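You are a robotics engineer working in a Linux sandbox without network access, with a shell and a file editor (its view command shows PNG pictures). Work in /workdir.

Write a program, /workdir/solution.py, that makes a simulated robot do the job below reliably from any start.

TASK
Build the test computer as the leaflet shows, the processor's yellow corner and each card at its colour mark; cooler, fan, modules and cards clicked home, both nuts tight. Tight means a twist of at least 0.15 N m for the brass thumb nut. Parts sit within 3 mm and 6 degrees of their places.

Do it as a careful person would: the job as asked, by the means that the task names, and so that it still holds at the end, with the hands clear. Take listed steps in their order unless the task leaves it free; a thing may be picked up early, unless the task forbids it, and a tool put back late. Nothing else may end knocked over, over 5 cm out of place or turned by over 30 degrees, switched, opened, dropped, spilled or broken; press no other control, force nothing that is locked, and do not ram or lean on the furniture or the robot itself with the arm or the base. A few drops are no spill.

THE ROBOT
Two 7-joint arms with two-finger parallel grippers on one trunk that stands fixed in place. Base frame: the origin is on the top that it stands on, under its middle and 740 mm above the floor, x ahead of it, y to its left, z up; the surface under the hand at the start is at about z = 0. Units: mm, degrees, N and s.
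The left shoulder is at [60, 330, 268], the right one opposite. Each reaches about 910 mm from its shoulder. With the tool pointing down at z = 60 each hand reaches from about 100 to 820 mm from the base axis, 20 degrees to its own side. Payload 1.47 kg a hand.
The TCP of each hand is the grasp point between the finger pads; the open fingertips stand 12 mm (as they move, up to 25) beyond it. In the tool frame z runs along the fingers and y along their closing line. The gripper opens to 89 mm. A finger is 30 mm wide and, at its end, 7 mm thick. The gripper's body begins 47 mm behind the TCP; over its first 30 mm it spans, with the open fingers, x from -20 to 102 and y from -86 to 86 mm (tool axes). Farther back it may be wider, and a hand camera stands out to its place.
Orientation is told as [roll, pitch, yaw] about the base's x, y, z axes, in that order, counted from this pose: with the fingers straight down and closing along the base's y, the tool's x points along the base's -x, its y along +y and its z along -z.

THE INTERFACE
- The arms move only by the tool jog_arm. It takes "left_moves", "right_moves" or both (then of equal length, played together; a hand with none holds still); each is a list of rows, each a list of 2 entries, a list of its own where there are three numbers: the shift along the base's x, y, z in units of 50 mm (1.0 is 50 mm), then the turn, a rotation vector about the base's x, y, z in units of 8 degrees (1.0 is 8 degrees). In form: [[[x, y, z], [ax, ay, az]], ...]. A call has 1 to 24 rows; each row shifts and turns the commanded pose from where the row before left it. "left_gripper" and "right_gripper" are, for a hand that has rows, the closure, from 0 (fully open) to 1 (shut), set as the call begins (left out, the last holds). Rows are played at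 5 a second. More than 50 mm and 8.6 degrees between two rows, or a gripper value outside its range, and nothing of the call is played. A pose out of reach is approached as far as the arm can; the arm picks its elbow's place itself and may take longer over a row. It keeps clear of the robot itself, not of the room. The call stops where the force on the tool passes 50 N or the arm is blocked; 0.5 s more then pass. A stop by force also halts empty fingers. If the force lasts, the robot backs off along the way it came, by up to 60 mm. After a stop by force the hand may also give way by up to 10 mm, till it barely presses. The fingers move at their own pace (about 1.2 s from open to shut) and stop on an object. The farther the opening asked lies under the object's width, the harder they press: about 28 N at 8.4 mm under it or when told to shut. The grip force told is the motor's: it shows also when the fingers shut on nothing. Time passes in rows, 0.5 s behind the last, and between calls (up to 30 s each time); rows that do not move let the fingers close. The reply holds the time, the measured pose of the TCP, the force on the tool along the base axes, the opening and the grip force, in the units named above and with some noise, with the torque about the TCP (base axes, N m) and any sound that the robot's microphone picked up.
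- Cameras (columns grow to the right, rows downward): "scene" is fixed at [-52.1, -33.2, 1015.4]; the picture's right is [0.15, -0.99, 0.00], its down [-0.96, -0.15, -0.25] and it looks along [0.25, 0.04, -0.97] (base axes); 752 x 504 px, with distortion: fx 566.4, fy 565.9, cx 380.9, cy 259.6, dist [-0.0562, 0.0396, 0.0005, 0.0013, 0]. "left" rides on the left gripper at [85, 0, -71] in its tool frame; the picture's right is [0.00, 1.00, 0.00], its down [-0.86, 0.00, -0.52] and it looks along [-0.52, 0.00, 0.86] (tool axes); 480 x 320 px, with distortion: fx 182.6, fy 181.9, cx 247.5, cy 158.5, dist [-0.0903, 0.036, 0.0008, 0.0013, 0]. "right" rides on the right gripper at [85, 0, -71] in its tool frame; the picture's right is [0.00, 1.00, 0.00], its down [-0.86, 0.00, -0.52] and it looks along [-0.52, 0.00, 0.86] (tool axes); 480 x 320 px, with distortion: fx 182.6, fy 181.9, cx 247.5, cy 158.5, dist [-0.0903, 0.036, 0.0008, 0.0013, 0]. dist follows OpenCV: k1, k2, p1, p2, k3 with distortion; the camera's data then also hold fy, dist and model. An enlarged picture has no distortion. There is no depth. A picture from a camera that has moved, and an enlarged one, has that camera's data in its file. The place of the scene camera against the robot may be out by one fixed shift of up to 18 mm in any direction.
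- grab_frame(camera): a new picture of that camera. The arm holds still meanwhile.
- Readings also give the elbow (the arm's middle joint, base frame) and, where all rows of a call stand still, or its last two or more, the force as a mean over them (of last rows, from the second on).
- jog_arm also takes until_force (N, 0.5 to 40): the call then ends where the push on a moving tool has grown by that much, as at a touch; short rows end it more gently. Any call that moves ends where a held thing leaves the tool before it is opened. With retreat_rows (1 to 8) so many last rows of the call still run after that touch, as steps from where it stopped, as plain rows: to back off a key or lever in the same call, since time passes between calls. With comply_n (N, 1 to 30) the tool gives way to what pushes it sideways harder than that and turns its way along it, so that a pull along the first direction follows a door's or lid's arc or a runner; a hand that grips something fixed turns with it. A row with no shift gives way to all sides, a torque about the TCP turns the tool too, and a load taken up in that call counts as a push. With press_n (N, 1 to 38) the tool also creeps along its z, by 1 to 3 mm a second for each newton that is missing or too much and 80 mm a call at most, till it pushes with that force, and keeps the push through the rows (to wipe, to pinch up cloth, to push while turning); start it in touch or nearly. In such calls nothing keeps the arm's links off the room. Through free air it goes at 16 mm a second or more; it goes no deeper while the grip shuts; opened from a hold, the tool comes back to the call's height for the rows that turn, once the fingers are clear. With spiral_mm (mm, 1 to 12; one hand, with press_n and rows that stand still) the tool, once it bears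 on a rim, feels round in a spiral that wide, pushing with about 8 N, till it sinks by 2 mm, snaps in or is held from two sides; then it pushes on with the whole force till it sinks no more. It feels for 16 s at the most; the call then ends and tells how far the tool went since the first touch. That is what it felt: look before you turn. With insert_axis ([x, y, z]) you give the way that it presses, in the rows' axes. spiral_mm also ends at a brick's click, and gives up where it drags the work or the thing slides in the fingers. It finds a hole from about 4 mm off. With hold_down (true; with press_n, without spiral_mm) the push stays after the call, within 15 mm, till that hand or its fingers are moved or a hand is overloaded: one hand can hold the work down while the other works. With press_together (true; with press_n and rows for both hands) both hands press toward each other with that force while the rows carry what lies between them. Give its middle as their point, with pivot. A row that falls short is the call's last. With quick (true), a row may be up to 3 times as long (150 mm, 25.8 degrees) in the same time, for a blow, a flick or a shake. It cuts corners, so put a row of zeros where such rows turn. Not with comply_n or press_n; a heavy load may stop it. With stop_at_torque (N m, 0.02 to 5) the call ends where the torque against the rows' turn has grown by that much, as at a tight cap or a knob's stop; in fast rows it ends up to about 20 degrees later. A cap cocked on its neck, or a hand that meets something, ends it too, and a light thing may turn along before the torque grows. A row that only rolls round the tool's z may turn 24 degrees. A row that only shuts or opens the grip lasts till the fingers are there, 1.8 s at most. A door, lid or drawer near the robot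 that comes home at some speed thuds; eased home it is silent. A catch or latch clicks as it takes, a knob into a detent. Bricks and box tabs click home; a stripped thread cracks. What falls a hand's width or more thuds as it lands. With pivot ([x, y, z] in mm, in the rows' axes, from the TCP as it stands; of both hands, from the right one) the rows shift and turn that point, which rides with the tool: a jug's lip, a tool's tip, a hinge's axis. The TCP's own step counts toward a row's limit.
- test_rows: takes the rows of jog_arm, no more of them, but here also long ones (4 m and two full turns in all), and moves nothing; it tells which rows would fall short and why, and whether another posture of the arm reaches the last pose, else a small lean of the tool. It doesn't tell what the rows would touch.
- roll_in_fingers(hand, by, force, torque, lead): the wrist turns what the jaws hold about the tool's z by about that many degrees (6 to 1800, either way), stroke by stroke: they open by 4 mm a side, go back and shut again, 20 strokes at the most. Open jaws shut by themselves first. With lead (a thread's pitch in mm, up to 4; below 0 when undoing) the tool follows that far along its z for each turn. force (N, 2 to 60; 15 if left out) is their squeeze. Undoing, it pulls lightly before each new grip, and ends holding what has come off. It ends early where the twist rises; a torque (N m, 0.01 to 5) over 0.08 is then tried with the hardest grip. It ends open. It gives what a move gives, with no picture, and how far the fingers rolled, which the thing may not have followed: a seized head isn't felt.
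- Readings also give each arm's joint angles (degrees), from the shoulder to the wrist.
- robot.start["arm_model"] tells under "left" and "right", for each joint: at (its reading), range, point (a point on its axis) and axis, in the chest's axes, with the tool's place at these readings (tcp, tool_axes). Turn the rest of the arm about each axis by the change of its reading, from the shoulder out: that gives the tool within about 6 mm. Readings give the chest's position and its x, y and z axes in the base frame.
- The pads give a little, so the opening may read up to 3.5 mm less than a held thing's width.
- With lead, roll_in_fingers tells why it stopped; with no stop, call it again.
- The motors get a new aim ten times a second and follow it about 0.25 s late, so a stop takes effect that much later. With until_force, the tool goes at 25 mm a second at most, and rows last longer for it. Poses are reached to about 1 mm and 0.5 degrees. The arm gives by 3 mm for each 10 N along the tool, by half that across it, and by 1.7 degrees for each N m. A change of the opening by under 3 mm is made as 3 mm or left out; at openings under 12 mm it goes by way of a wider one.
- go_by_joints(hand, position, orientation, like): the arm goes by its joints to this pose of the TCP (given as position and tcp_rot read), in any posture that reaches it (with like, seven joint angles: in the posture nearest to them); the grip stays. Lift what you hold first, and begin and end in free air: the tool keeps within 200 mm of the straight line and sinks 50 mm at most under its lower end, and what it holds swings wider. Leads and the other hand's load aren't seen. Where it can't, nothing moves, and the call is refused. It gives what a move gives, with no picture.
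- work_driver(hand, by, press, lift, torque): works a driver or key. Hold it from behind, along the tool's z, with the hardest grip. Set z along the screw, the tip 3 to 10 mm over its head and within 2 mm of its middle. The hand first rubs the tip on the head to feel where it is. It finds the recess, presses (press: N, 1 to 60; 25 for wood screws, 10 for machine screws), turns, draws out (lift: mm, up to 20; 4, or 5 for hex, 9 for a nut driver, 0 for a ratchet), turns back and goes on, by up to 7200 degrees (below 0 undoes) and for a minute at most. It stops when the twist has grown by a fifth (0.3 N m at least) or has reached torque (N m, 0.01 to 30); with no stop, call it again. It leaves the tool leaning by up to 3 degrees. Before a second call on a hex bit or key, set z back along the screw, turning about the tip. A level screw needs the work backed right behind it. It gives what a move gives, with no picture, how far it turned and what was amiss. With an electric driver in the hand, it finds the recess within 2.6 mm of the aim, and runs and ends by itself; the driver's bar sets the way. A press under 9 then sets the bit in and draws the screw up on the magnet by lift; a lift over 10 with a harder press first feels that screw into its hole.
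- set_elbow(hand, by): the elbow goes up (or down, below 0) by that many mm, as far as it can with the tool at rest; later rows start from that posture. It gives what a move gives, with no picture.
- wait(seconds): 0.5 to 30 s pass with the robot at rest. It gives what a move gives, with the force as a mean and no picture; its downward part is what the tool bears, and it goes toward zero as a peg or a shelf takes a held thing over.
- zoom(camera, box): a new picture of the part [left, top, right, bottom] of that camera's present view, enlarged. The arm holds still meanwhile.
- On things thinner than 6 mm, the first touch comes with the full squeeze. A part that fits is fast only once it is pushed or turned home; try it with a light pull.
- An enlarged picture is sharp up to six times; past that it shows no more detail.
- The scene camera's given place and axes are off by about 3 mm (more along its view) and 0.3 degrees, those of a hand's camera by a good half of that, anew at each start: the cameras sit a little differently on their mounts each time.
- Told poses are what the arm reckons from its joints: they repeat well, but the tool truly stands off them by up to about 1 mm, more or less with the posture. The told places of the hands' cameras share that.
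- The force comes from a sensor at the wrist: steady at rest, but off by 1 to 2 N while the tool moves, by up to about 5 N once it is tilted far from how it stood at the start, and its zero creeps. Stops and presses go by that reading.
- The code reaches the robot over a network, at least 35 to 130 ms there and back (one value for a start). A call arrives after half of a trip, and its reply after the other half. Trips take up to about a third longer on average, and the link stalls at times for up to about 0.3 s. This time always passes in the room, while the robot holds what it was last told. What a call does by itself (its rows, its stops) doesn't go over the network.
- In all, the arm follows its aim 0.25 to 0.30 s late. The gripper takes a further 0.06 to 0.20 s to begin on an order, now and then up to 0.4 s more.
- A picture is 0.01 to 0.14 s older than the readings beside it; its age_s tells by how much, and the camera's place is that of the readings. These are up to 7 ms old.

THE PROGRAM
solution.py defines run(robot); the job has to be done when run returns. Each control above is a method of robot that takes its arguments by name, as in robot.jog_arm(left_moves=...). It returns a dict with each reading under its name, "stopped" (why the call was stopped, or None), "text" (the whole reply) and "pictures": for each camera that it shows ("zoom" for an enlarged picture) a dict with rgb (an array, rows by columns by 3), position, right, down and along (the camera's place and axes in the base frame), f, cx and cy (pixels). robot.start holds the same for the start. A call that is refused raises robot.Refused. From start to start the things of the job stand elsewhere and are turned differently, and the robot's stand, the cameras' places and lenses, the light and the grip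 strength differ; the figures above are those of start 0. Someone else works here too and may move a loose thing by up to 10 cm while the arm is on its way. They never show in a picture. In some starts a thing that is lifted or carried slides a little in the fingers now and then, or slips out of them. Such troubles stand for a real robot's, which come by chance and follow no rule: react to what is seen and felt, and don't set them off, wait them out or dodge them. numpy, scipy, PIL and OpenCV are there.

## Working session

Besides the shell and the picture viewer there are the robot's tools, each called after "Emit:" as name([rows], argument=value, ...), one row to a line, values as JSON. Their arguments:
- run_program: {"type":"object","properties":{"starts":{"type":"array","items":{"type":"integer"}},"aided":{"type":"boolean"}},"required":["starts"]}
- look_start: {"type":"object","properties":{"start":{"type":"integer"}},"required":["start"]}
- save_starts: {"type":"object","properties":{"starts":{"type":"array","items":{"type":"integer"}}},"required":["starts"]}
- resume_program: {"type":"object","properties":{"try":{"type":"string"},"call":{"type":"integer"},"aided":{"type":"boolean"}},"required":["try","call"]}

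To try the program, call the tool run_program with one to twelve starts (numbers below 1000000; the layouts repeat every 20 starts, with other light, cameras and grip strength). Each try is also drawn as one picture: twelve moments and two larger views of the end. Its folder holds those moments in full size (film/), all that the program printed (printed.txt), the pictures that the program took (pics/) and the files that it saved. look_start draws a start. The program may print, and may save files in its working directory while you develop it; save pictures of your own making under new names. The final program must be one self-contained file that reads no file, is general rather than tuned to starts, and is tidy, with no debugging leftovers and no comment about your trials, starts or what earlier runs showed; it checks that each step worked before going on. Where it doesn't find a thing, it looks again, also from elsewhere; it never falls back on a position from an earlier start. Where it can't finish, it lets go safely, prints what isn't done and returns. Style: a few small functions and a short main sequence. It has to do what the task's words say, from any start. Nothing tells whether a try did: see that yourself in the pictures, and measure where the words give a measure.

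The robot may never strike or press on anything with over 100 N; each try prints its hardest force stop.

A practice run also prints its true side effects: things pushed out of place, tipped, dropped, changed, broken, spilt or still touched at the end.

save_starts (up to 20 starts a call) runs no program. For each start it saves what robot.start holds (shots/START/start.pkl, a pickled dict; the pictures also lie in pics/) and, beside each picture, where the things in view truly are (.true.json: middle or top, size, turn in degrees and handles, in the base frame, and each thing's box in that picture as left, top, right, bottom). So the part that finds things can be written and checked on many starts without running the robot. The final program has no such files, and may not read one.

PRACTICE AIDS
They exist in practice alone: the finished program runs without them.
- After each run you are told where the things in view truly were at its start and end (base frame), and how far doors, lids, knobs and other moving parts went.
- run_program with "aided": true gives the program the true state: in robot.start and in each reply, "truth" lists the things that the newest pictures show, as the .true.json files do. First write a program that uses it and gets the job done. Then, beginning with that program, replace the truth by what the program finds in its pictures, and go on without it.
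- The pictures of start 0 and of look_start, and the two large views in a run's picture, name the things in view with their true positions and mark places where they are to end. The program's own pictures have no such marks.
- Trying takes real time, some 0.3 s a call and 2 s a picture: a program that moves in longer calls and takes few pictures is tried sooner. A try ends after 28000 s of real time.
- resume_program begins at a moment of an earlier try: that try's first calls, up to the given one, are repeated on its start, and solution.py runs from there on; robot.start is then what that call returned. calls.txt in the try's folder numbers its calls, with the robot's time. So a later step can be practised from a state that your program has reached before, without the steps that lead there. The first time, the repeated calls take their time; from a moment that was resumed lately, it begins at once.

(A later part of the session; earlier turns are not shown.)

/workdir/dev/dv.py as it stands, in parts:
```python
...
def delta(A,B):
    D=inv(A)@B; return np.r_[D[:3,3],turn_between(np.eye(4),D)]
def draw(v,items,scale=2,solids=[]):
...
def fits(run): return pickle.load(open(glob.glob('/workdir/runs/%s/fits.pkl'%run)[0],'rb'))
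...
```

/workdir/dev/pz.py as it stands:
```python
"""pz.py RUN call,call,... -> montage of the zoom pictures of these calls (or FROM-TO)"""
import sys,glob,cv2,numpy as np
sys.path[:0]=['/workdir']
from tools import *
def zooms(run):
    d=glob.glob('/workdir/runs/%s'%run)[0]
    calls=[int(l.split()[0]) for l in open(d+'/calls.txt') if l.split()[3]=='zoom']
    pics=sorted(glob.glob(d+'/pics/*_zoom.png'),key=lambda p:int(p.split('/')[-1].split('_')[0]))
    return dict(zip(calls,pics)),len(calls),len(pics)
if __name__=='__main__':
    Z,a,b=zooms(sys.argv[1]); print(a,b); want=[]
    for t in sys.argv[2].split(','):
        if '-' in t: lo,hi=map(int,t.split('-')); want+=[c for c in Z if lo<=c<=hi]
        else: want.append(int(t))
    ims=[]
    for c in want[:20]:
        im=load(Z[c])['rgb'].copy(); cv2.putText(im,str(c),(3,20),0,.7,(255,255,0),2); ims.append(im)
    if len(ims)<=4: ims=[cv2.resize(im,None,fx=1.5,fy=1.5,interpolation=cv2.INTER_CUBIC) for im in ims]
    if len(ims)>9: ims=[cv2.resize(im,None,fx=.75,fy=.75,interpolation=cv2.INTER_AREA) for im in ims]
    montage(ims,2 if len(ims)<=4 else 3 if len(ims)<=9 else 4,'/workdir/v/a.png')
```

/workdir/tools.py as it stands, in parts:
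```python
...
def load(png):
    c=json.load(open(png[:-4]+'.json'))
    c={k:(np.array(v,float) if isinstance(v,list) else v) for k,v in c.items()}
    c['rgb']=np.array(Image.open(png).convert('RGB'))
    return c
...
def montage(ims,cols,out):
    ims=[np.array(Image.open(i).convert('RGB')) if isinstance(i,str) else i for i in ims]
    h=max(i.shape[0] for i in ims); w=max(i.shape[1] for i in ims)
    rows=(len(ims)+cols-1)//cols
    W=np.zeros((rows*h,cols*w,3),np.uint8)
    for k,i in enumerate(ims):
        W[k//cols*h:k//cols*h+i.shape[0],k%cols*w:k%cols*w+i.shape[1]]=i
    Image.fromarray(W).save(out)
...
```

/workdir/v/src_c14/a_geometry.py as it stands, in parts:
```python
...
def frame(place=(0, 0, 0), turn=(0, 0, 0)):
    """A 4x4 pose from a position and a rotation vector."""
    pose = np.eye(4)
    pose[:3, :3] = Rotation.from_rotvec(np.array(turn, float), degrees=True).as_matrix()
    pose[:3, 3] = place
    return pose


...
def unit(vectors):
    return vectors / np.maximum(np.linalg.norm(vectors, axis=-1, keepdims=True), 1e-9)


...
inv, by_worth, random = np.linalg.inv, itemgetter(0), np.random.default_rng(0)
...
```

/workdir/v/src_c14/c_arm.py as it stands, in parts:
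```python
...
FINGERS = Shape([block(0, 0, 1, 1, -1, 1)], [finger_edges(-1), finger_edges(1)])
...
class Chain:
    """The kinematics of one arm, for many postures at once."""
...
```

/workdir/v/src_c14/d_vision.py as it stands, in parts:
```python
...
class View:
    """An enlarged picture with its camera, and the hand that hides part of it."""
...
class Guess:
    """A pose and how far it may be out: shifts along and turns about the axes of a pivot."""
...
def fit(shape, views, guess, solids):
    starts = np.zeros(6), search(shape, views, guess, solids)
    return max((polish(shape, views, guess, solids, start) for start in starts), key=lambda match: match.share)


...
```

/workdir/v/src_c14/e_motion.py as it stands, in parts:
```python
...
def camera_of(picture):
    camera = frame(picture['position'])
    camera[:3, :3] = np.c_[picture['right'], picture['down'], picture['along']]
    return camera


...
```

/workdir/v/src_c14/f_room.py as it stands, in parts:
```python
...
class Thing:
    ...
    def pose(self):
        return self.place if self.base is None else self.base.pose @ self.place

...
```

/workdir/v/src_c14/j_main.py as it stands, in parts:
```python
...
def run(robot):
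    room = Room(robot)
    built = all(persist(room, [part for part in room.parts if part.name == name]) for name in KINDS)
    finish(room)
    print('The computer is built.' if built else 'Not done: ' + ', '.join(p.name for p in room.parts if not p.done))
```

```bash
cd /workdir; export PYTHONPATH=$PYTHONPATH:dev; cat > dev/k1.py <<'E'
from dv import *
from pz import zooms, load
import tools
def calib(run,show=False):
    Z,_,_=zooms(run); out=[]; ims=[]
    d=glob.glob('/workdir/runs/%s'%run)[0]
    for side,cs in (('right',(1,2)),('left',(3,4))):
        lens=load(d+'/pics/000_%s.png'%side); cam=camera_of(lens)
        M=frame((85,0,-71)); M[:3,:3]=np.c_[(0,1,0),unit(np.array([-.86,0,-.52])),unit(np.array([-.52,0,.86]))]
        try:
            st=pickle.load(open('/workdir/shots/%s/start.pkl'%run[-3:],'rb')); ch=Chain(st,side); P=frame(st[side+'_position']); P[:3,:3]=ch.tcp[:3,:3]; M=inv(P)@camera_of(st['pictures'][side])
        except FileNotFoundError: pass
        views=[]
        for c in cs:
            p=load(Z[c]); views.append(View(p,camera_of(p),[])); pose=camera_of(p)@inv(M)
        seen,share,_=fit(FINGERS,views,Guess(pose,pose,(2,2,2,.2,.02,.2)),[])
        print(run,side,'share %.2f'%share,delta(pose,seen)); out.append(inv(seen)@pose@M); out.append(M)
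        ims+=[draw(v,[(FINGERS,seen)],1.5) for v in views]
    if show: montage(ims,2,'/workdir/v/a.png')
    return out
if __name__=='__main__':
    for s in range(200,212): calib('052_start%d'%s,s==205)
E
python3 dev/k1.py
```

```text
052_start200 right share 0.95 [-1.51 -0.4   2.58 -0.04 -0.    0.05]
052_start200 left share 0.75 [-0.91  0.1   0.5  -0.07 -0.    0.12]
052_start201 right share 1.00 [ 1.48 -0.85 -4.9   0.08 -0.   -0.08]
052_start201 left share 0.95 [ 0.32  0.02 -1.19  0.01  0.   -0.01]
052_start202 right share 0.99 [-2.6   2.03  1.68 -0.01 -0.   -0.01]
052_start202 left share 0.98 [-0.05  1.44 -2.78  0.05 -0.   -0.05]
052_start203 right share 0.85 [ 0.74 -0.04 -1.47  0.1  -0.   -0.1 ]
052_start203 left share 0.97 [-1.56  0.04 -1.65  0.03 -0.   -0.  ]
052_start204 right share 1.00 [-0.48  0.92  1.8  -0.02 -0.   -0.02]
052_start204 left share 0.88 [-1.18  1.89 -0.3   0.   -0.    0.01]
052_start205 right share 0.78 [ 0.83 -0.44 -6.39  0.05 -0.   -0.03]
052_start205 left share 0.94 [-2.47 -1.21 -1.81  0.15 -0.   -0.07]
052_start206 right share 0.96 [-1.34 -0.31 -0.56 -0.02  0.   -0.01]
052_start206 left share 0.95 [-0.06 -0.71 -1.78  0.02 -0.    0.  ]
052_start207 right share 1.00 [-1.52 -1.02 -2.42  0.02 -0.   -0.02]
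052_start207 left share 0.93 [ 0.59  0.28 -1.65  0.1  -0.   -0.07]
052_start208 right share 0.99 [ 1.87 -0.02 -3.47 -0.06 -0.    0.01]
052_start208 left share 0.90 [-1.48 -1.53  1.19  0.03 -0.   -0.02]
052_start209 right share 1.00 [-0.07 -0.08  0.55 -0.12 -0.    0.06]
052_start209 left share 0.99 [-0.29 -0.17 -2.12  0.03 -0.   -0.  ]
052_start210 right share 1.00 [-0.88  0.74 -0.7  -0.14 -0.    0.09]
052_start210 left share 0.92 [-0.68  0.52 -0.42 -0.11  0.    0.09]
052_start211 right share 0.97 [ 0.17 -0.38 -1.61  0.03 -0.   -0.02]
052_start211 left share 0.95 [ 1.76  0.19 -2.43  0.01 -0.   -0.01]
```

View /workdir/v/a.png

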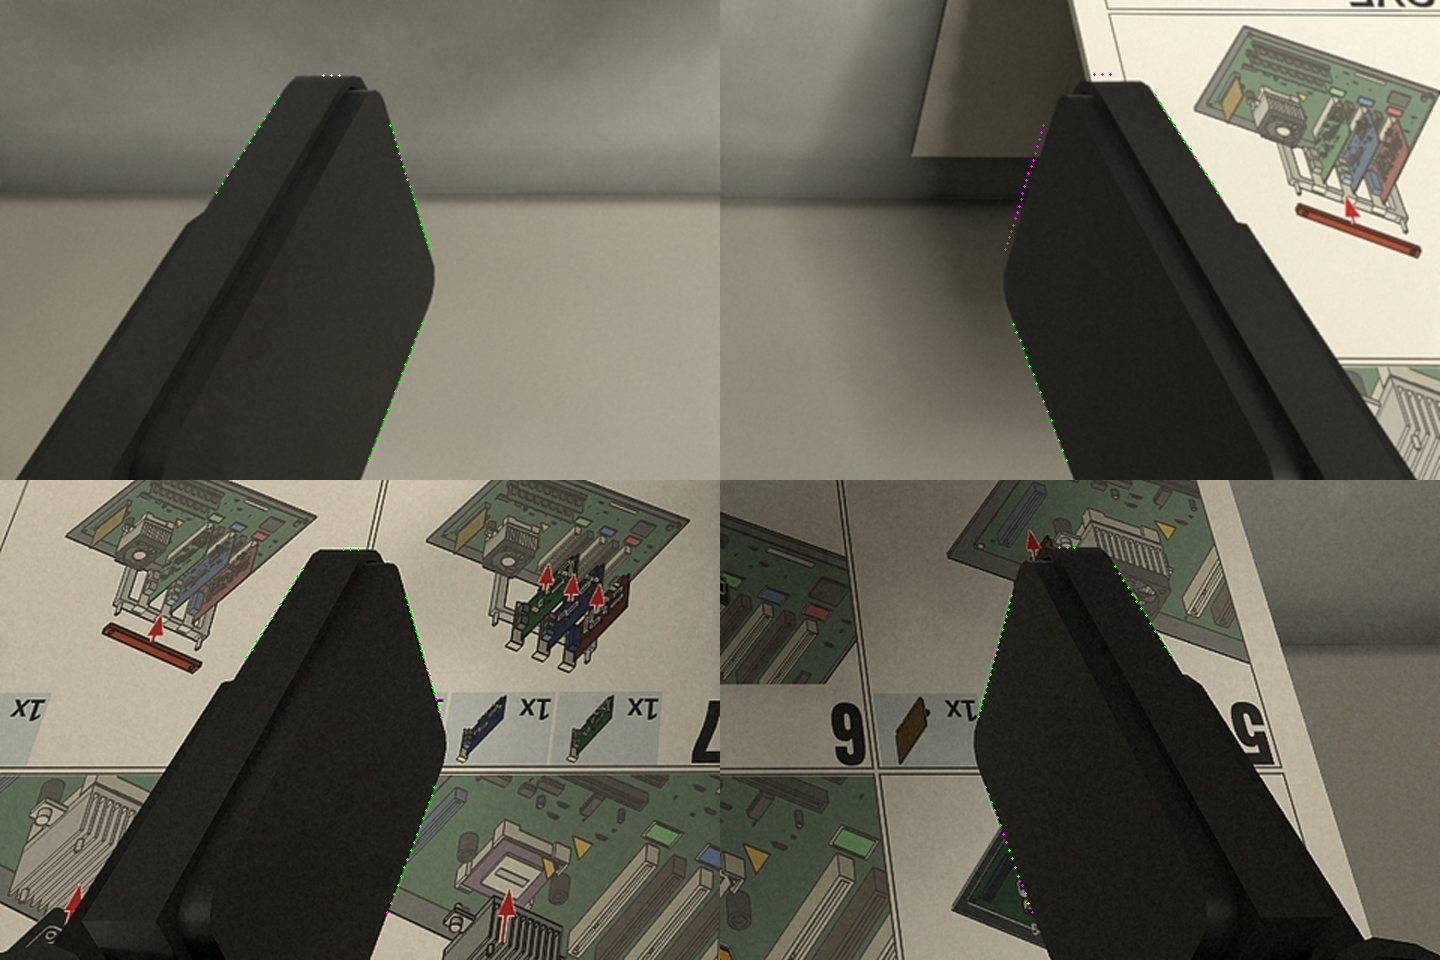

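```bash
cd /workdir; export PYTHONPATH=$PYTHONPATH:dev; cat > dev/k2.py <<'E'
from dv import *
from pz import zooms, load
run='052_start205'; Z,_,_=zooms(run); st=pickle.load(open('/workdir/shots/205/start.pkl','rb')); side='right'
ch=Chain(st,side); P=frame(st[side+'_position']); P[:3,:3]=ch.tcp[:3,:3]; M=inv(P)@camera_of(st['pictures'][side]); print(M, st[side+'_finger_gap'], st[side+'_tcp_rot'])
views=[]
for c in (1,2):
    p=load(Z[c]); views.append(View(p,camera_of(p),[])); pose=camera_of(p)@inv(M)
for d in ((2,2,2,.2,.02,.2),(2,2,2,.2,.02,.2),(2,2,3,.5,.02,.5),(3,3,4,1,.02,1),(3,3,4,1,1,1)):
    seen,share,_=fit(FINGERS,views,Guess(pose,pose,d),[]); print(d,'%.2f'%share,delta(pose,seen), delta(pose@M,seen@M), delta(M,inv(seen)@pose@M))
E
python3 dev/k2.py
```

```text
[[ -0.    -0.86  -0.52  85.04]
 [  1.    -0.     0.    -0.07]
 [ -0.    -0.52   0.86 -70.47]
 [  0.     0.     0.     1.  ]] 88.8 [0.1, 0.0, 0.1]
(2, 2, 2, 0.2, 0.02, 0.2) 0.38 [ 0.83 -0.41  0.   -0.   -0.   -0.  ] [-0.42 -0.71 -0.43 -0.    0.   -0.  ] [ 0.42  0.71  0.43  0.   -0.    0.  ]
(2, 2, 2, 0.2, 0.02, 0.2) 0.78 [ 0.83 -0.44 -6.39  0.05 -0.   -0.03] [-0.42  2.59 -5.89 -0.   -0.02 -0.05] [ 0.43 -2.59  5.89  0.    0.02  0.05]
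(2, 2, 3, 0.5, 0.02, 0.5) 0.92 [ 0.83 -0.35 -6.88 -0.24 -0.    0.13] [-0.43  2.85 -6.31  0.    0.13  0.24] [ 0.41 -2.85  6.31 -0.   -0.13 -0.24]
(3, 3, 4, 1, 0.02, 1) 0.92 [ 0.83 -0.36 -6.88 -0.26 -0.    0.12] [-0.5   2.85 -6.32  0.    0.16  0.23] [ 0.47 -2.85  6.32 -0.   -0.16 -0.23]
(3, 3, 4, 1, 1, 1) 0.92 [ 0.83 -0.36 -6.88 -0.26 -0.13  0.12] [-0.49  2.62 -6.24 -0.13  0.16  0.23] [ 0.46 -2.64  6.23  0.13 -0.16 -0.23]
```

```bash
cd /workdir; export PYTHONPATH=$PYTHONPATH:dev; sed -n 60,260p runs/052_start208/calls.txt | awk '{printf "%s:%s ", $1,substr($4,1,1)}'; echo; python3 dev/pz.py 052_start208 110-200
```

```text
60:z 61:z 62:j 63:j 64:z 65:z 66:g 67:g 68:z 69:z 70:g 71:g 72:j 73:z 74:j 75:z 76:j 77:j 78:j 79:j 80:j 81:j 82:g 83:j 84:z 85:j 86:z 87:z 88:j 89:j 90:z 91:j 92:j 93:j 94:j 95:j 96:j 97:j 98:j 99:j 100:g 101:g 102:z 103:z 104:g 105:g 106:j 107:z 108:j 109:j 110:z 111:j 112:j 113:j 114:j 115:j 116:j 117:j 118:g 119:g 120:j 121:z 122:j 123:z 124:z 125:j 126:j 127:z 128:j 129:j 130:j 131:j 132:j 133:j 134:j 135:j 136:j 137:j 138:j 139:j 140:j 141:j 142:j 143:g 144:j 145:z 146:j 147:z 148:z 149:j 150:j 151:z 152:j 153:j 154:j 155:j 156:j 157:j 158:j 159:j 160:j 161:j 162:j 163:j 164:j 165:j 166:j 167:g 168:j 169:j 170:j 171:j 172:w 173:j 174:w 175:g 176:g 177:g 178:z 179:z 180:z 181:z 182:z 183:z 184:z 185:z 186:z 187:z 188:z 189:z 190:z 191:z 192:z 193:z 194:z 195:z 196:z 197:z 198:z 199:z 200:z 201:g 202:g 203:j 204:j 205:z 206:j 207:z 208:g 209:g 210:z 211:z 212:g 213:g 214:j 215:z 216:j 217:z 218:j 219:j 220:j 221:j 222:j 223:j 224:j 225:j 226:g 227:g 228:j 229:z 230:j 231:z 232:z 233:j 234:j 235:z 236:j 237:j 238:j 239:j 240:j 241:j 242:g 243:j 244:z 245:j 246:z 247:z 248:j 249:j 250:z 251:j 252:j 253:j 254:j 255:j 256:j 257:j 258:j 259:j 260:j 
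878 878
```

View /workdir/v/a.png

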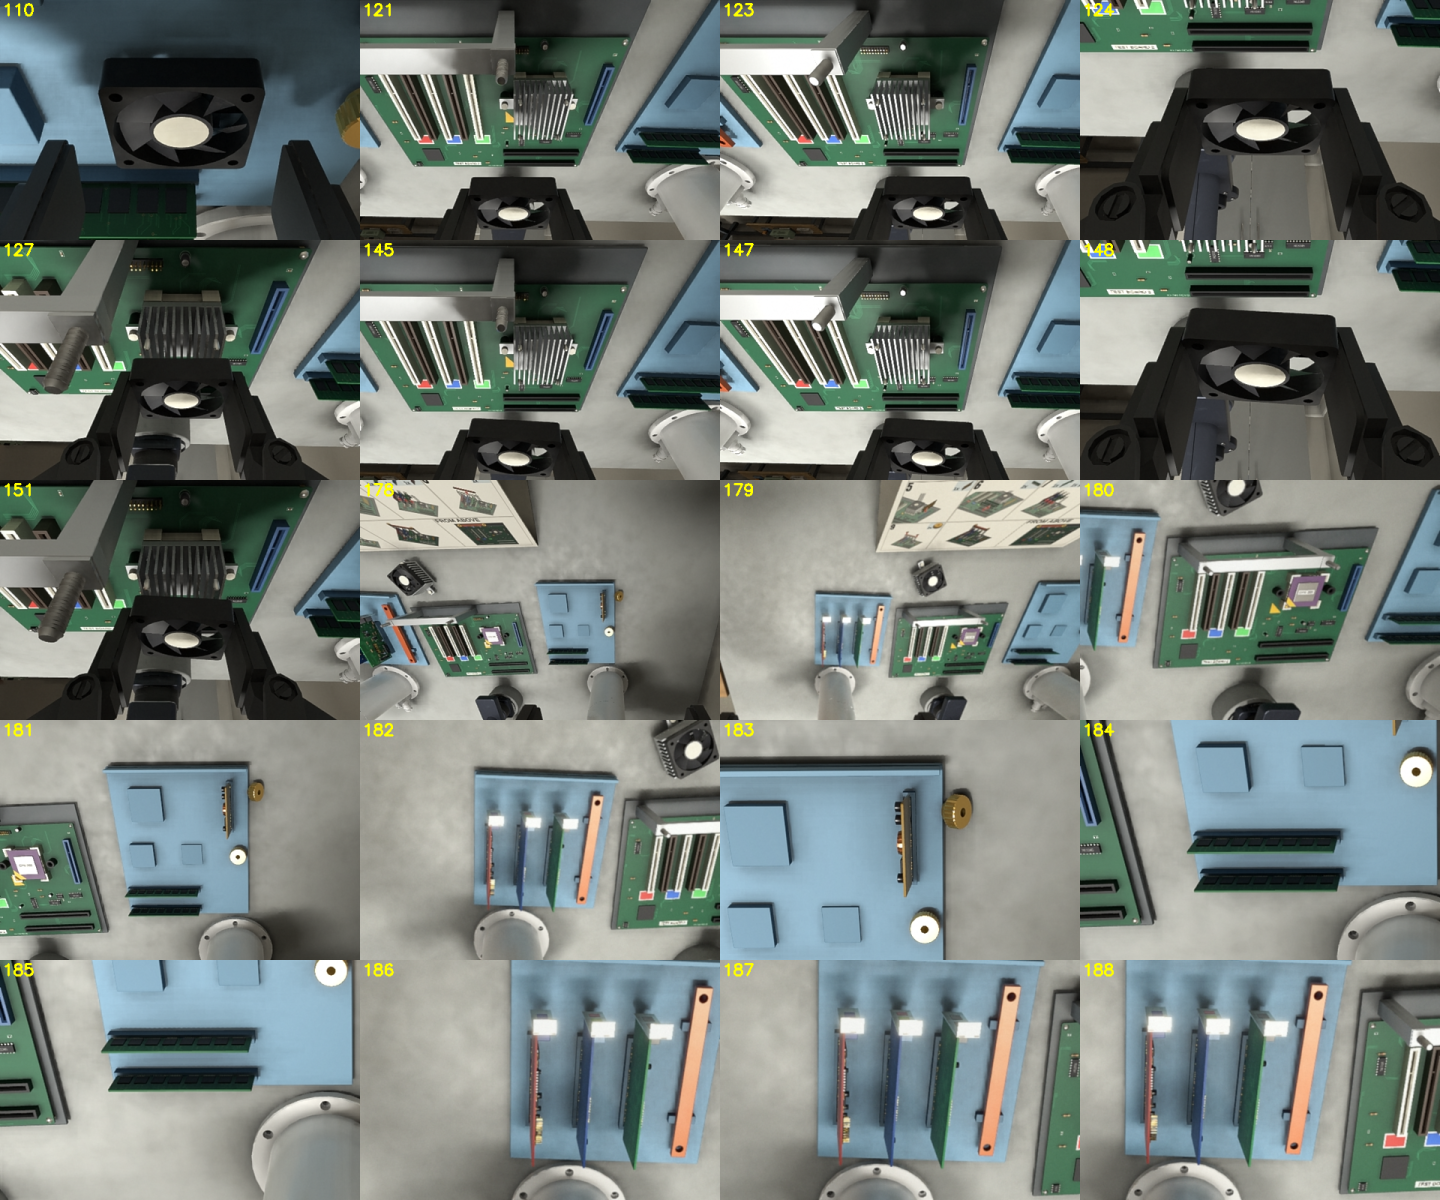

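```bash
cd /workdir; export PYTHONPATH=$PYTHONPATH:dev; for s in 209 202; do sed -n 170,300p runs/052_start$s/calls.txt | awk '{printf "%s:%s ", $1,substr($4,1,1)}'; echo; done
```

```text
170:z 171:j 172:j 173:z 174:j 175:j 176:j 177:j 178:j 179:j 180:j 181:j 182:j 183:j 184:g 185:g 186:z 187:z 188:g 189:g 190:j 191:z 192:j 193:z 194:j 195:j 196:j 197:j 198:j 199:j 200:g 201:g 202:z 203:g 204:j 205:z 206:j 207:z 208:j 209:j 210:z 211:j 212:j 213:j 214:j 215:j 216:j 217:j 218:j 219:j 220:j 221:j 222:j 223:g 224:g 225:z 226:z 227:g 228:g 229:g 230:g 231:j 232:z 233:j 234:z 235:j 236:j 237:j 238:j 239:j 240:j 241:j 242:j 243:j 244:j 245:w 246:j 247:w 248:j 249:g 250:g 251:g 252:g 253:g 254:z 255:z 256:z 257:z 258:z 259:z 260:z 261:z 262:z 263:z 264:z 265:z 266:g 267:g 268:j 269:j 270:z 271:j 272:z 273:g 274:g 275:g 276:z 277:z 278:g 279:g 280:j 281:z 282:w 283:j 284:w 285:j 286:g 287:g 288:g 289:z 290:z 291:z 292:z 293:z 294:z 295:z 296:z 297:z 298:z 299:z 300:z 
170:j 171:z 172:j 173:j 174:z 175:j 176:j 177:j 178:j 179:j 180:j 181:j 182:j 183:j 184:g 185:g 186:z 187:z 188:g 189:g 190:j 191:z 192:j 193:z 194:j 195:j 196:j 197:j 198:j 199:j 200:g 201:z 202:g 203:g 204:j 205:z 206:j 207:z 208:j 209:j 210:z 211:j 212:j 213:w 214:j 215:w 216:j 217:j 218:g 219:g 220:g 221:z 222:z 223:z 224:z 225:z 226:z 227:z 228:z 229:z 230:z 231:z 232:z 233:g 234:g 235:z 236:g 237:g 238:j 239:z 240:j 241:z 242:j 243:j 244:z 245:j 246:j 247:j 248:j 249:j 250:j 251:j 252:j 253:j 254:j 255:j 256:j 257:g 258:g 259:z 260:z 261:g 262:g 263:j 264:z 265:j 266:z 267:j 268:j 269:j 270:j 271:j 272:j 273:g 274:z 275:g 276:g 277:j 278:z 279:j 280:z 281:j 282:j 283:z 284:j 285:j 286:j 287:j 288:j 289:j 290:j 291:j 292:j 293:j 294:g 295:g 296:z 297:z 298:g 299:g 300:j 
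```

```bash
cd /workdir; export PYTHONPATH=$PYTHONPATH:dev; python3 dev/pz.py 052_start209 225,226,232,234,254,255,270,272,281; cp v/a.png v/b.png; python3 dev/pz.py 052_start202 191,193,201,205,207,210,239,241,244
```

```text
483 483
163 163
```

View /workdir/v/b.png

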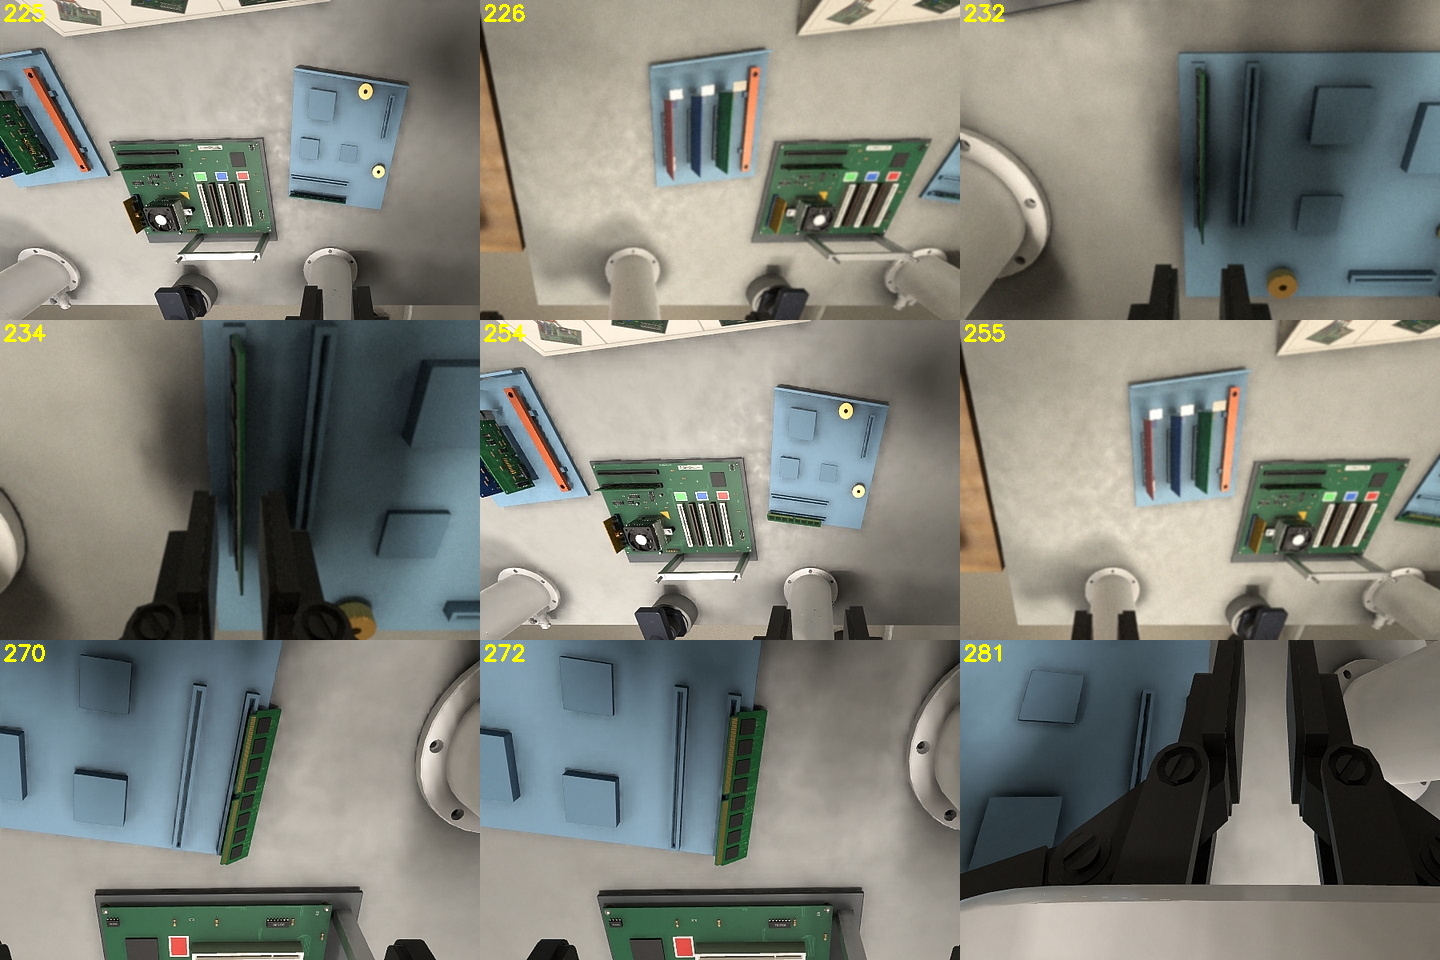

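View /workdir/v/a.png

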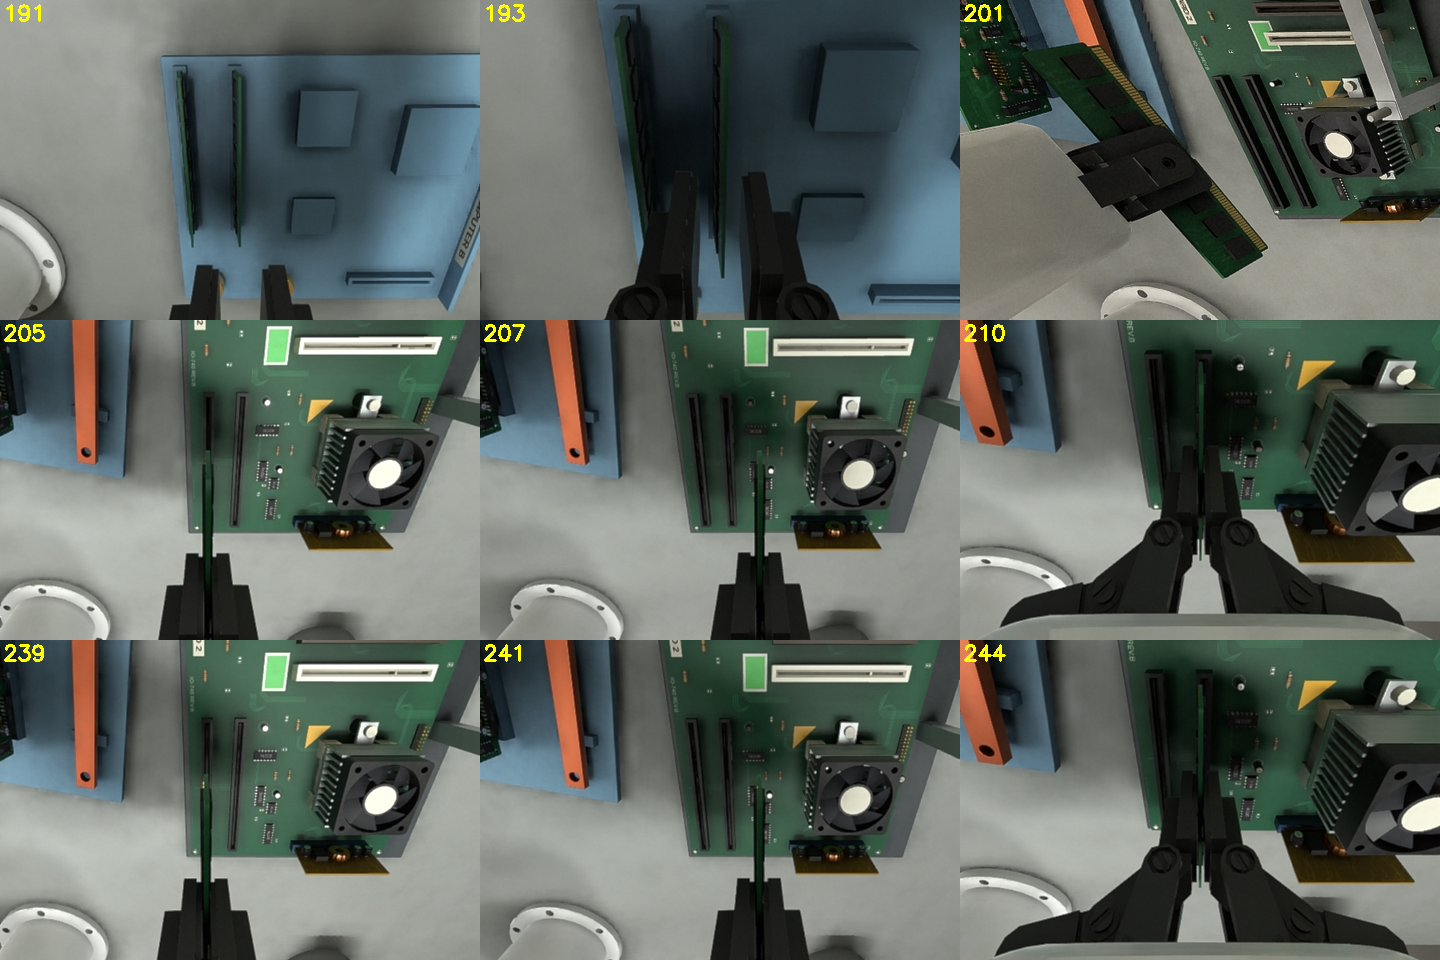

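```bash
cd /workdir; export PYTHONPATH=$PYTHONPATH:dev; cat dev/log.py; python3 - <<'E'
from dv import *
F=fits('051_start162')
f=[f for f in F if 'place' in f][1]; print(f.keys()); print([t for t in f['truth'] if 'regul' in t['name']])
E
```

```text
import pickle as _pk, time as _tm, traceback as _tb
np.set_printoptions(precision=2,suppress=True,linewidth=170)
_STD=('stops so far','clock','left_','right_','chest','head pan','left joints allow','right joints allow')
class Log:
    def __init__(s,robot): s._r=robot; s.start=robot.start; s.Refused=robot.Refused; s.n=0; s.truth=robot.start.get('truth')
    def __getattr__(s,name):
        def call(**k):
            t=_tm.time()
            try: r=getattr(s._r,name)(**k); c=_G['time'].setdefault(name,[0,0]); c[0]+=1; c[1]+=_tm.time()-t
            except s._r.Refused as e: print('  REFUSED',name,e); raise
            s.n+=1; _G['n']=s.n
            if r.get('truth'): s.truth=_G['truth']=r['truth']
            side=k.get('hand') or ('left' if 'left_moves' in k else 'right' if 'right_moves' in k else None)
            if side:
                extra=[l for l in r['text'].split('\n') if l and not l.startswith(_STD)]
                o={a:b for a,b in k.items() if not a.endswith('_moves') and a not in('hand','position','orientation','like','insert_axis')}
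                o={a.split('_')[-1]:(round(b,2) if isinstance(b,float) else b) for a,b in o.items()}
                print('  #%d %.0fs %s %s %s p%s r%s F%s g%.1f/%.0f %s %s'%(s.n,r['clock'],name[:3],side[0],o or '',r[side+'_position'],r[side+'_tcp_rot'],r[side+'_contact_force'],r[side+'_finger_gap'],r[side+'_grasp_force'],[round(x) for x in r[side+'_joint angles']] if name[0]!='j' else '',' | '.join(extra)[:400]))
            return r
        return call
_G={'time':{},'n':0,'fits':[],'cp':{}}
_NAMES={id(v):k for k,v in globals().items() if isinstance(v,Shape)}
def _keep(v):
    if not hasattr(v,'_d'): v._d=dict(rgb=v.rgb.astype(np.uint8),f=v.f,cx=v.centre[0],cy=v.centre[1],camera=v.camera,hand=v.hand,grey=v.grey)
    return v._d
_fit=fit
def fit(shape,views,guess,solids):
    pose,share,_=r=_fit(shape,views,guess,solids)
    if _G.get('quiet'): return r
    D=inv(guess.pivot)@pose@inv(guess.pose)@guess.pivot; name=_NAMES.get(id(shape),'?')
    print('  fit#%d'%len(_G['fits']),name,'%.2f'%share,np.r_[D[:3,3],turn_between(np.eye(4),D)])
    _G['fits'].append(dict(name=name,n=_G['n'],prior=guess.pose,pivot=guess.pivot,pose=pose,share=share,doubt=guess.doubt,solids=solids,views=[_keep(v) for v in views]))
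    return r
def _quiet(f,label):
    def g(*a):
        q=_G.get('quiet'); _G['quiet']=True; t=_tm.process_time()
        try: r=f(*a)
        finally: _G['quiet']=q
        label(a,r,_tm.process_time()-t); return r
    return g
def _rec(a,m,t):
    room,part,views,place=a[:4]; w,pose=m
    print('  rec#%d'%len(_G['fits']),_NAMES[id(part.shape)],'%.2f'%w,'x%d'%len(views),apply(pose,part.shape.middle).round(),'tilt %.0f'%tilt_of(pose))
    _G['fits'].append(dict(name=_NAMES[id(part.shape)],n=_G['n'],place=place,pose=pose,share=w,solids=room.solids(part),views=[_keep(v) for v in views],truth=_G.get('truth')))
recognise=_quiet(recognise,_rec)
def _save(): _pk.dump(_G['fits'],open('fits.pkl','wb')); _pk.dump(_G['cp'],open('cp.pkl','wb'))
def _slim(start): return {k:({s:{a:b for a,b in p.items() if a!='rgb'} for s,p in v.items()} if k=='pictures' else v) for k,v in start.items()}
def checkpoint(room,key):
    nodes=room.things+room.arms
    plain=lambda o:{k:v for k,v in vars(o).items() if isinstance(v,(np.ndarray,bool,int,float,tuple))}
    _G['cp'][key]=_pk.loads(_pk.dumps(dict(n=_G['n'],start=_G['start'],nodes=[plain(o) for o in nodes],bases=[None if t.base is None else nodes.index(t.base) for t in room.things],room={'leaflet':room.leaflet,'marks':room.marks},calibrated=[a.mount is not a.told_mount for a in room.arms],key=key)))
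def make_room(robot):
    if 'CP' not in globals():
        _G['start']=_slim(robot.start); return Room(robot),False
    now=robot.start; robot.start=_G['start']=CP['start']; room=Room(robot); robot.start=now; nodes=room.things+room.arms
    for o,d in zip(nodes,CP['nodes']): vars(o).update(d)
    for t,b in zip(room.things,CP['bases']): t.base=None if b is None else nodes[b]
    for a in room.arms: a.read(now)
    vars(room).update(CP['room']); robot.n=_G['n']=CP['n']
    return room,True

def note(*a): print('  *',*[np.round(x,2) if isinstance(x,float) else x for x in a])
dict_keys(['name', 'n', 'place', 'pose', 'share', 'solids', 'views', 'truth'])
[{'name': 'regulator module', 'centre': [390.0, -345.0, 33.0], 'size': [10.0, 66.0, 42.0], 'yaw': -91.0, 'tilt': 4, 'foot_top_z': [12.0, 54.0]}]
```

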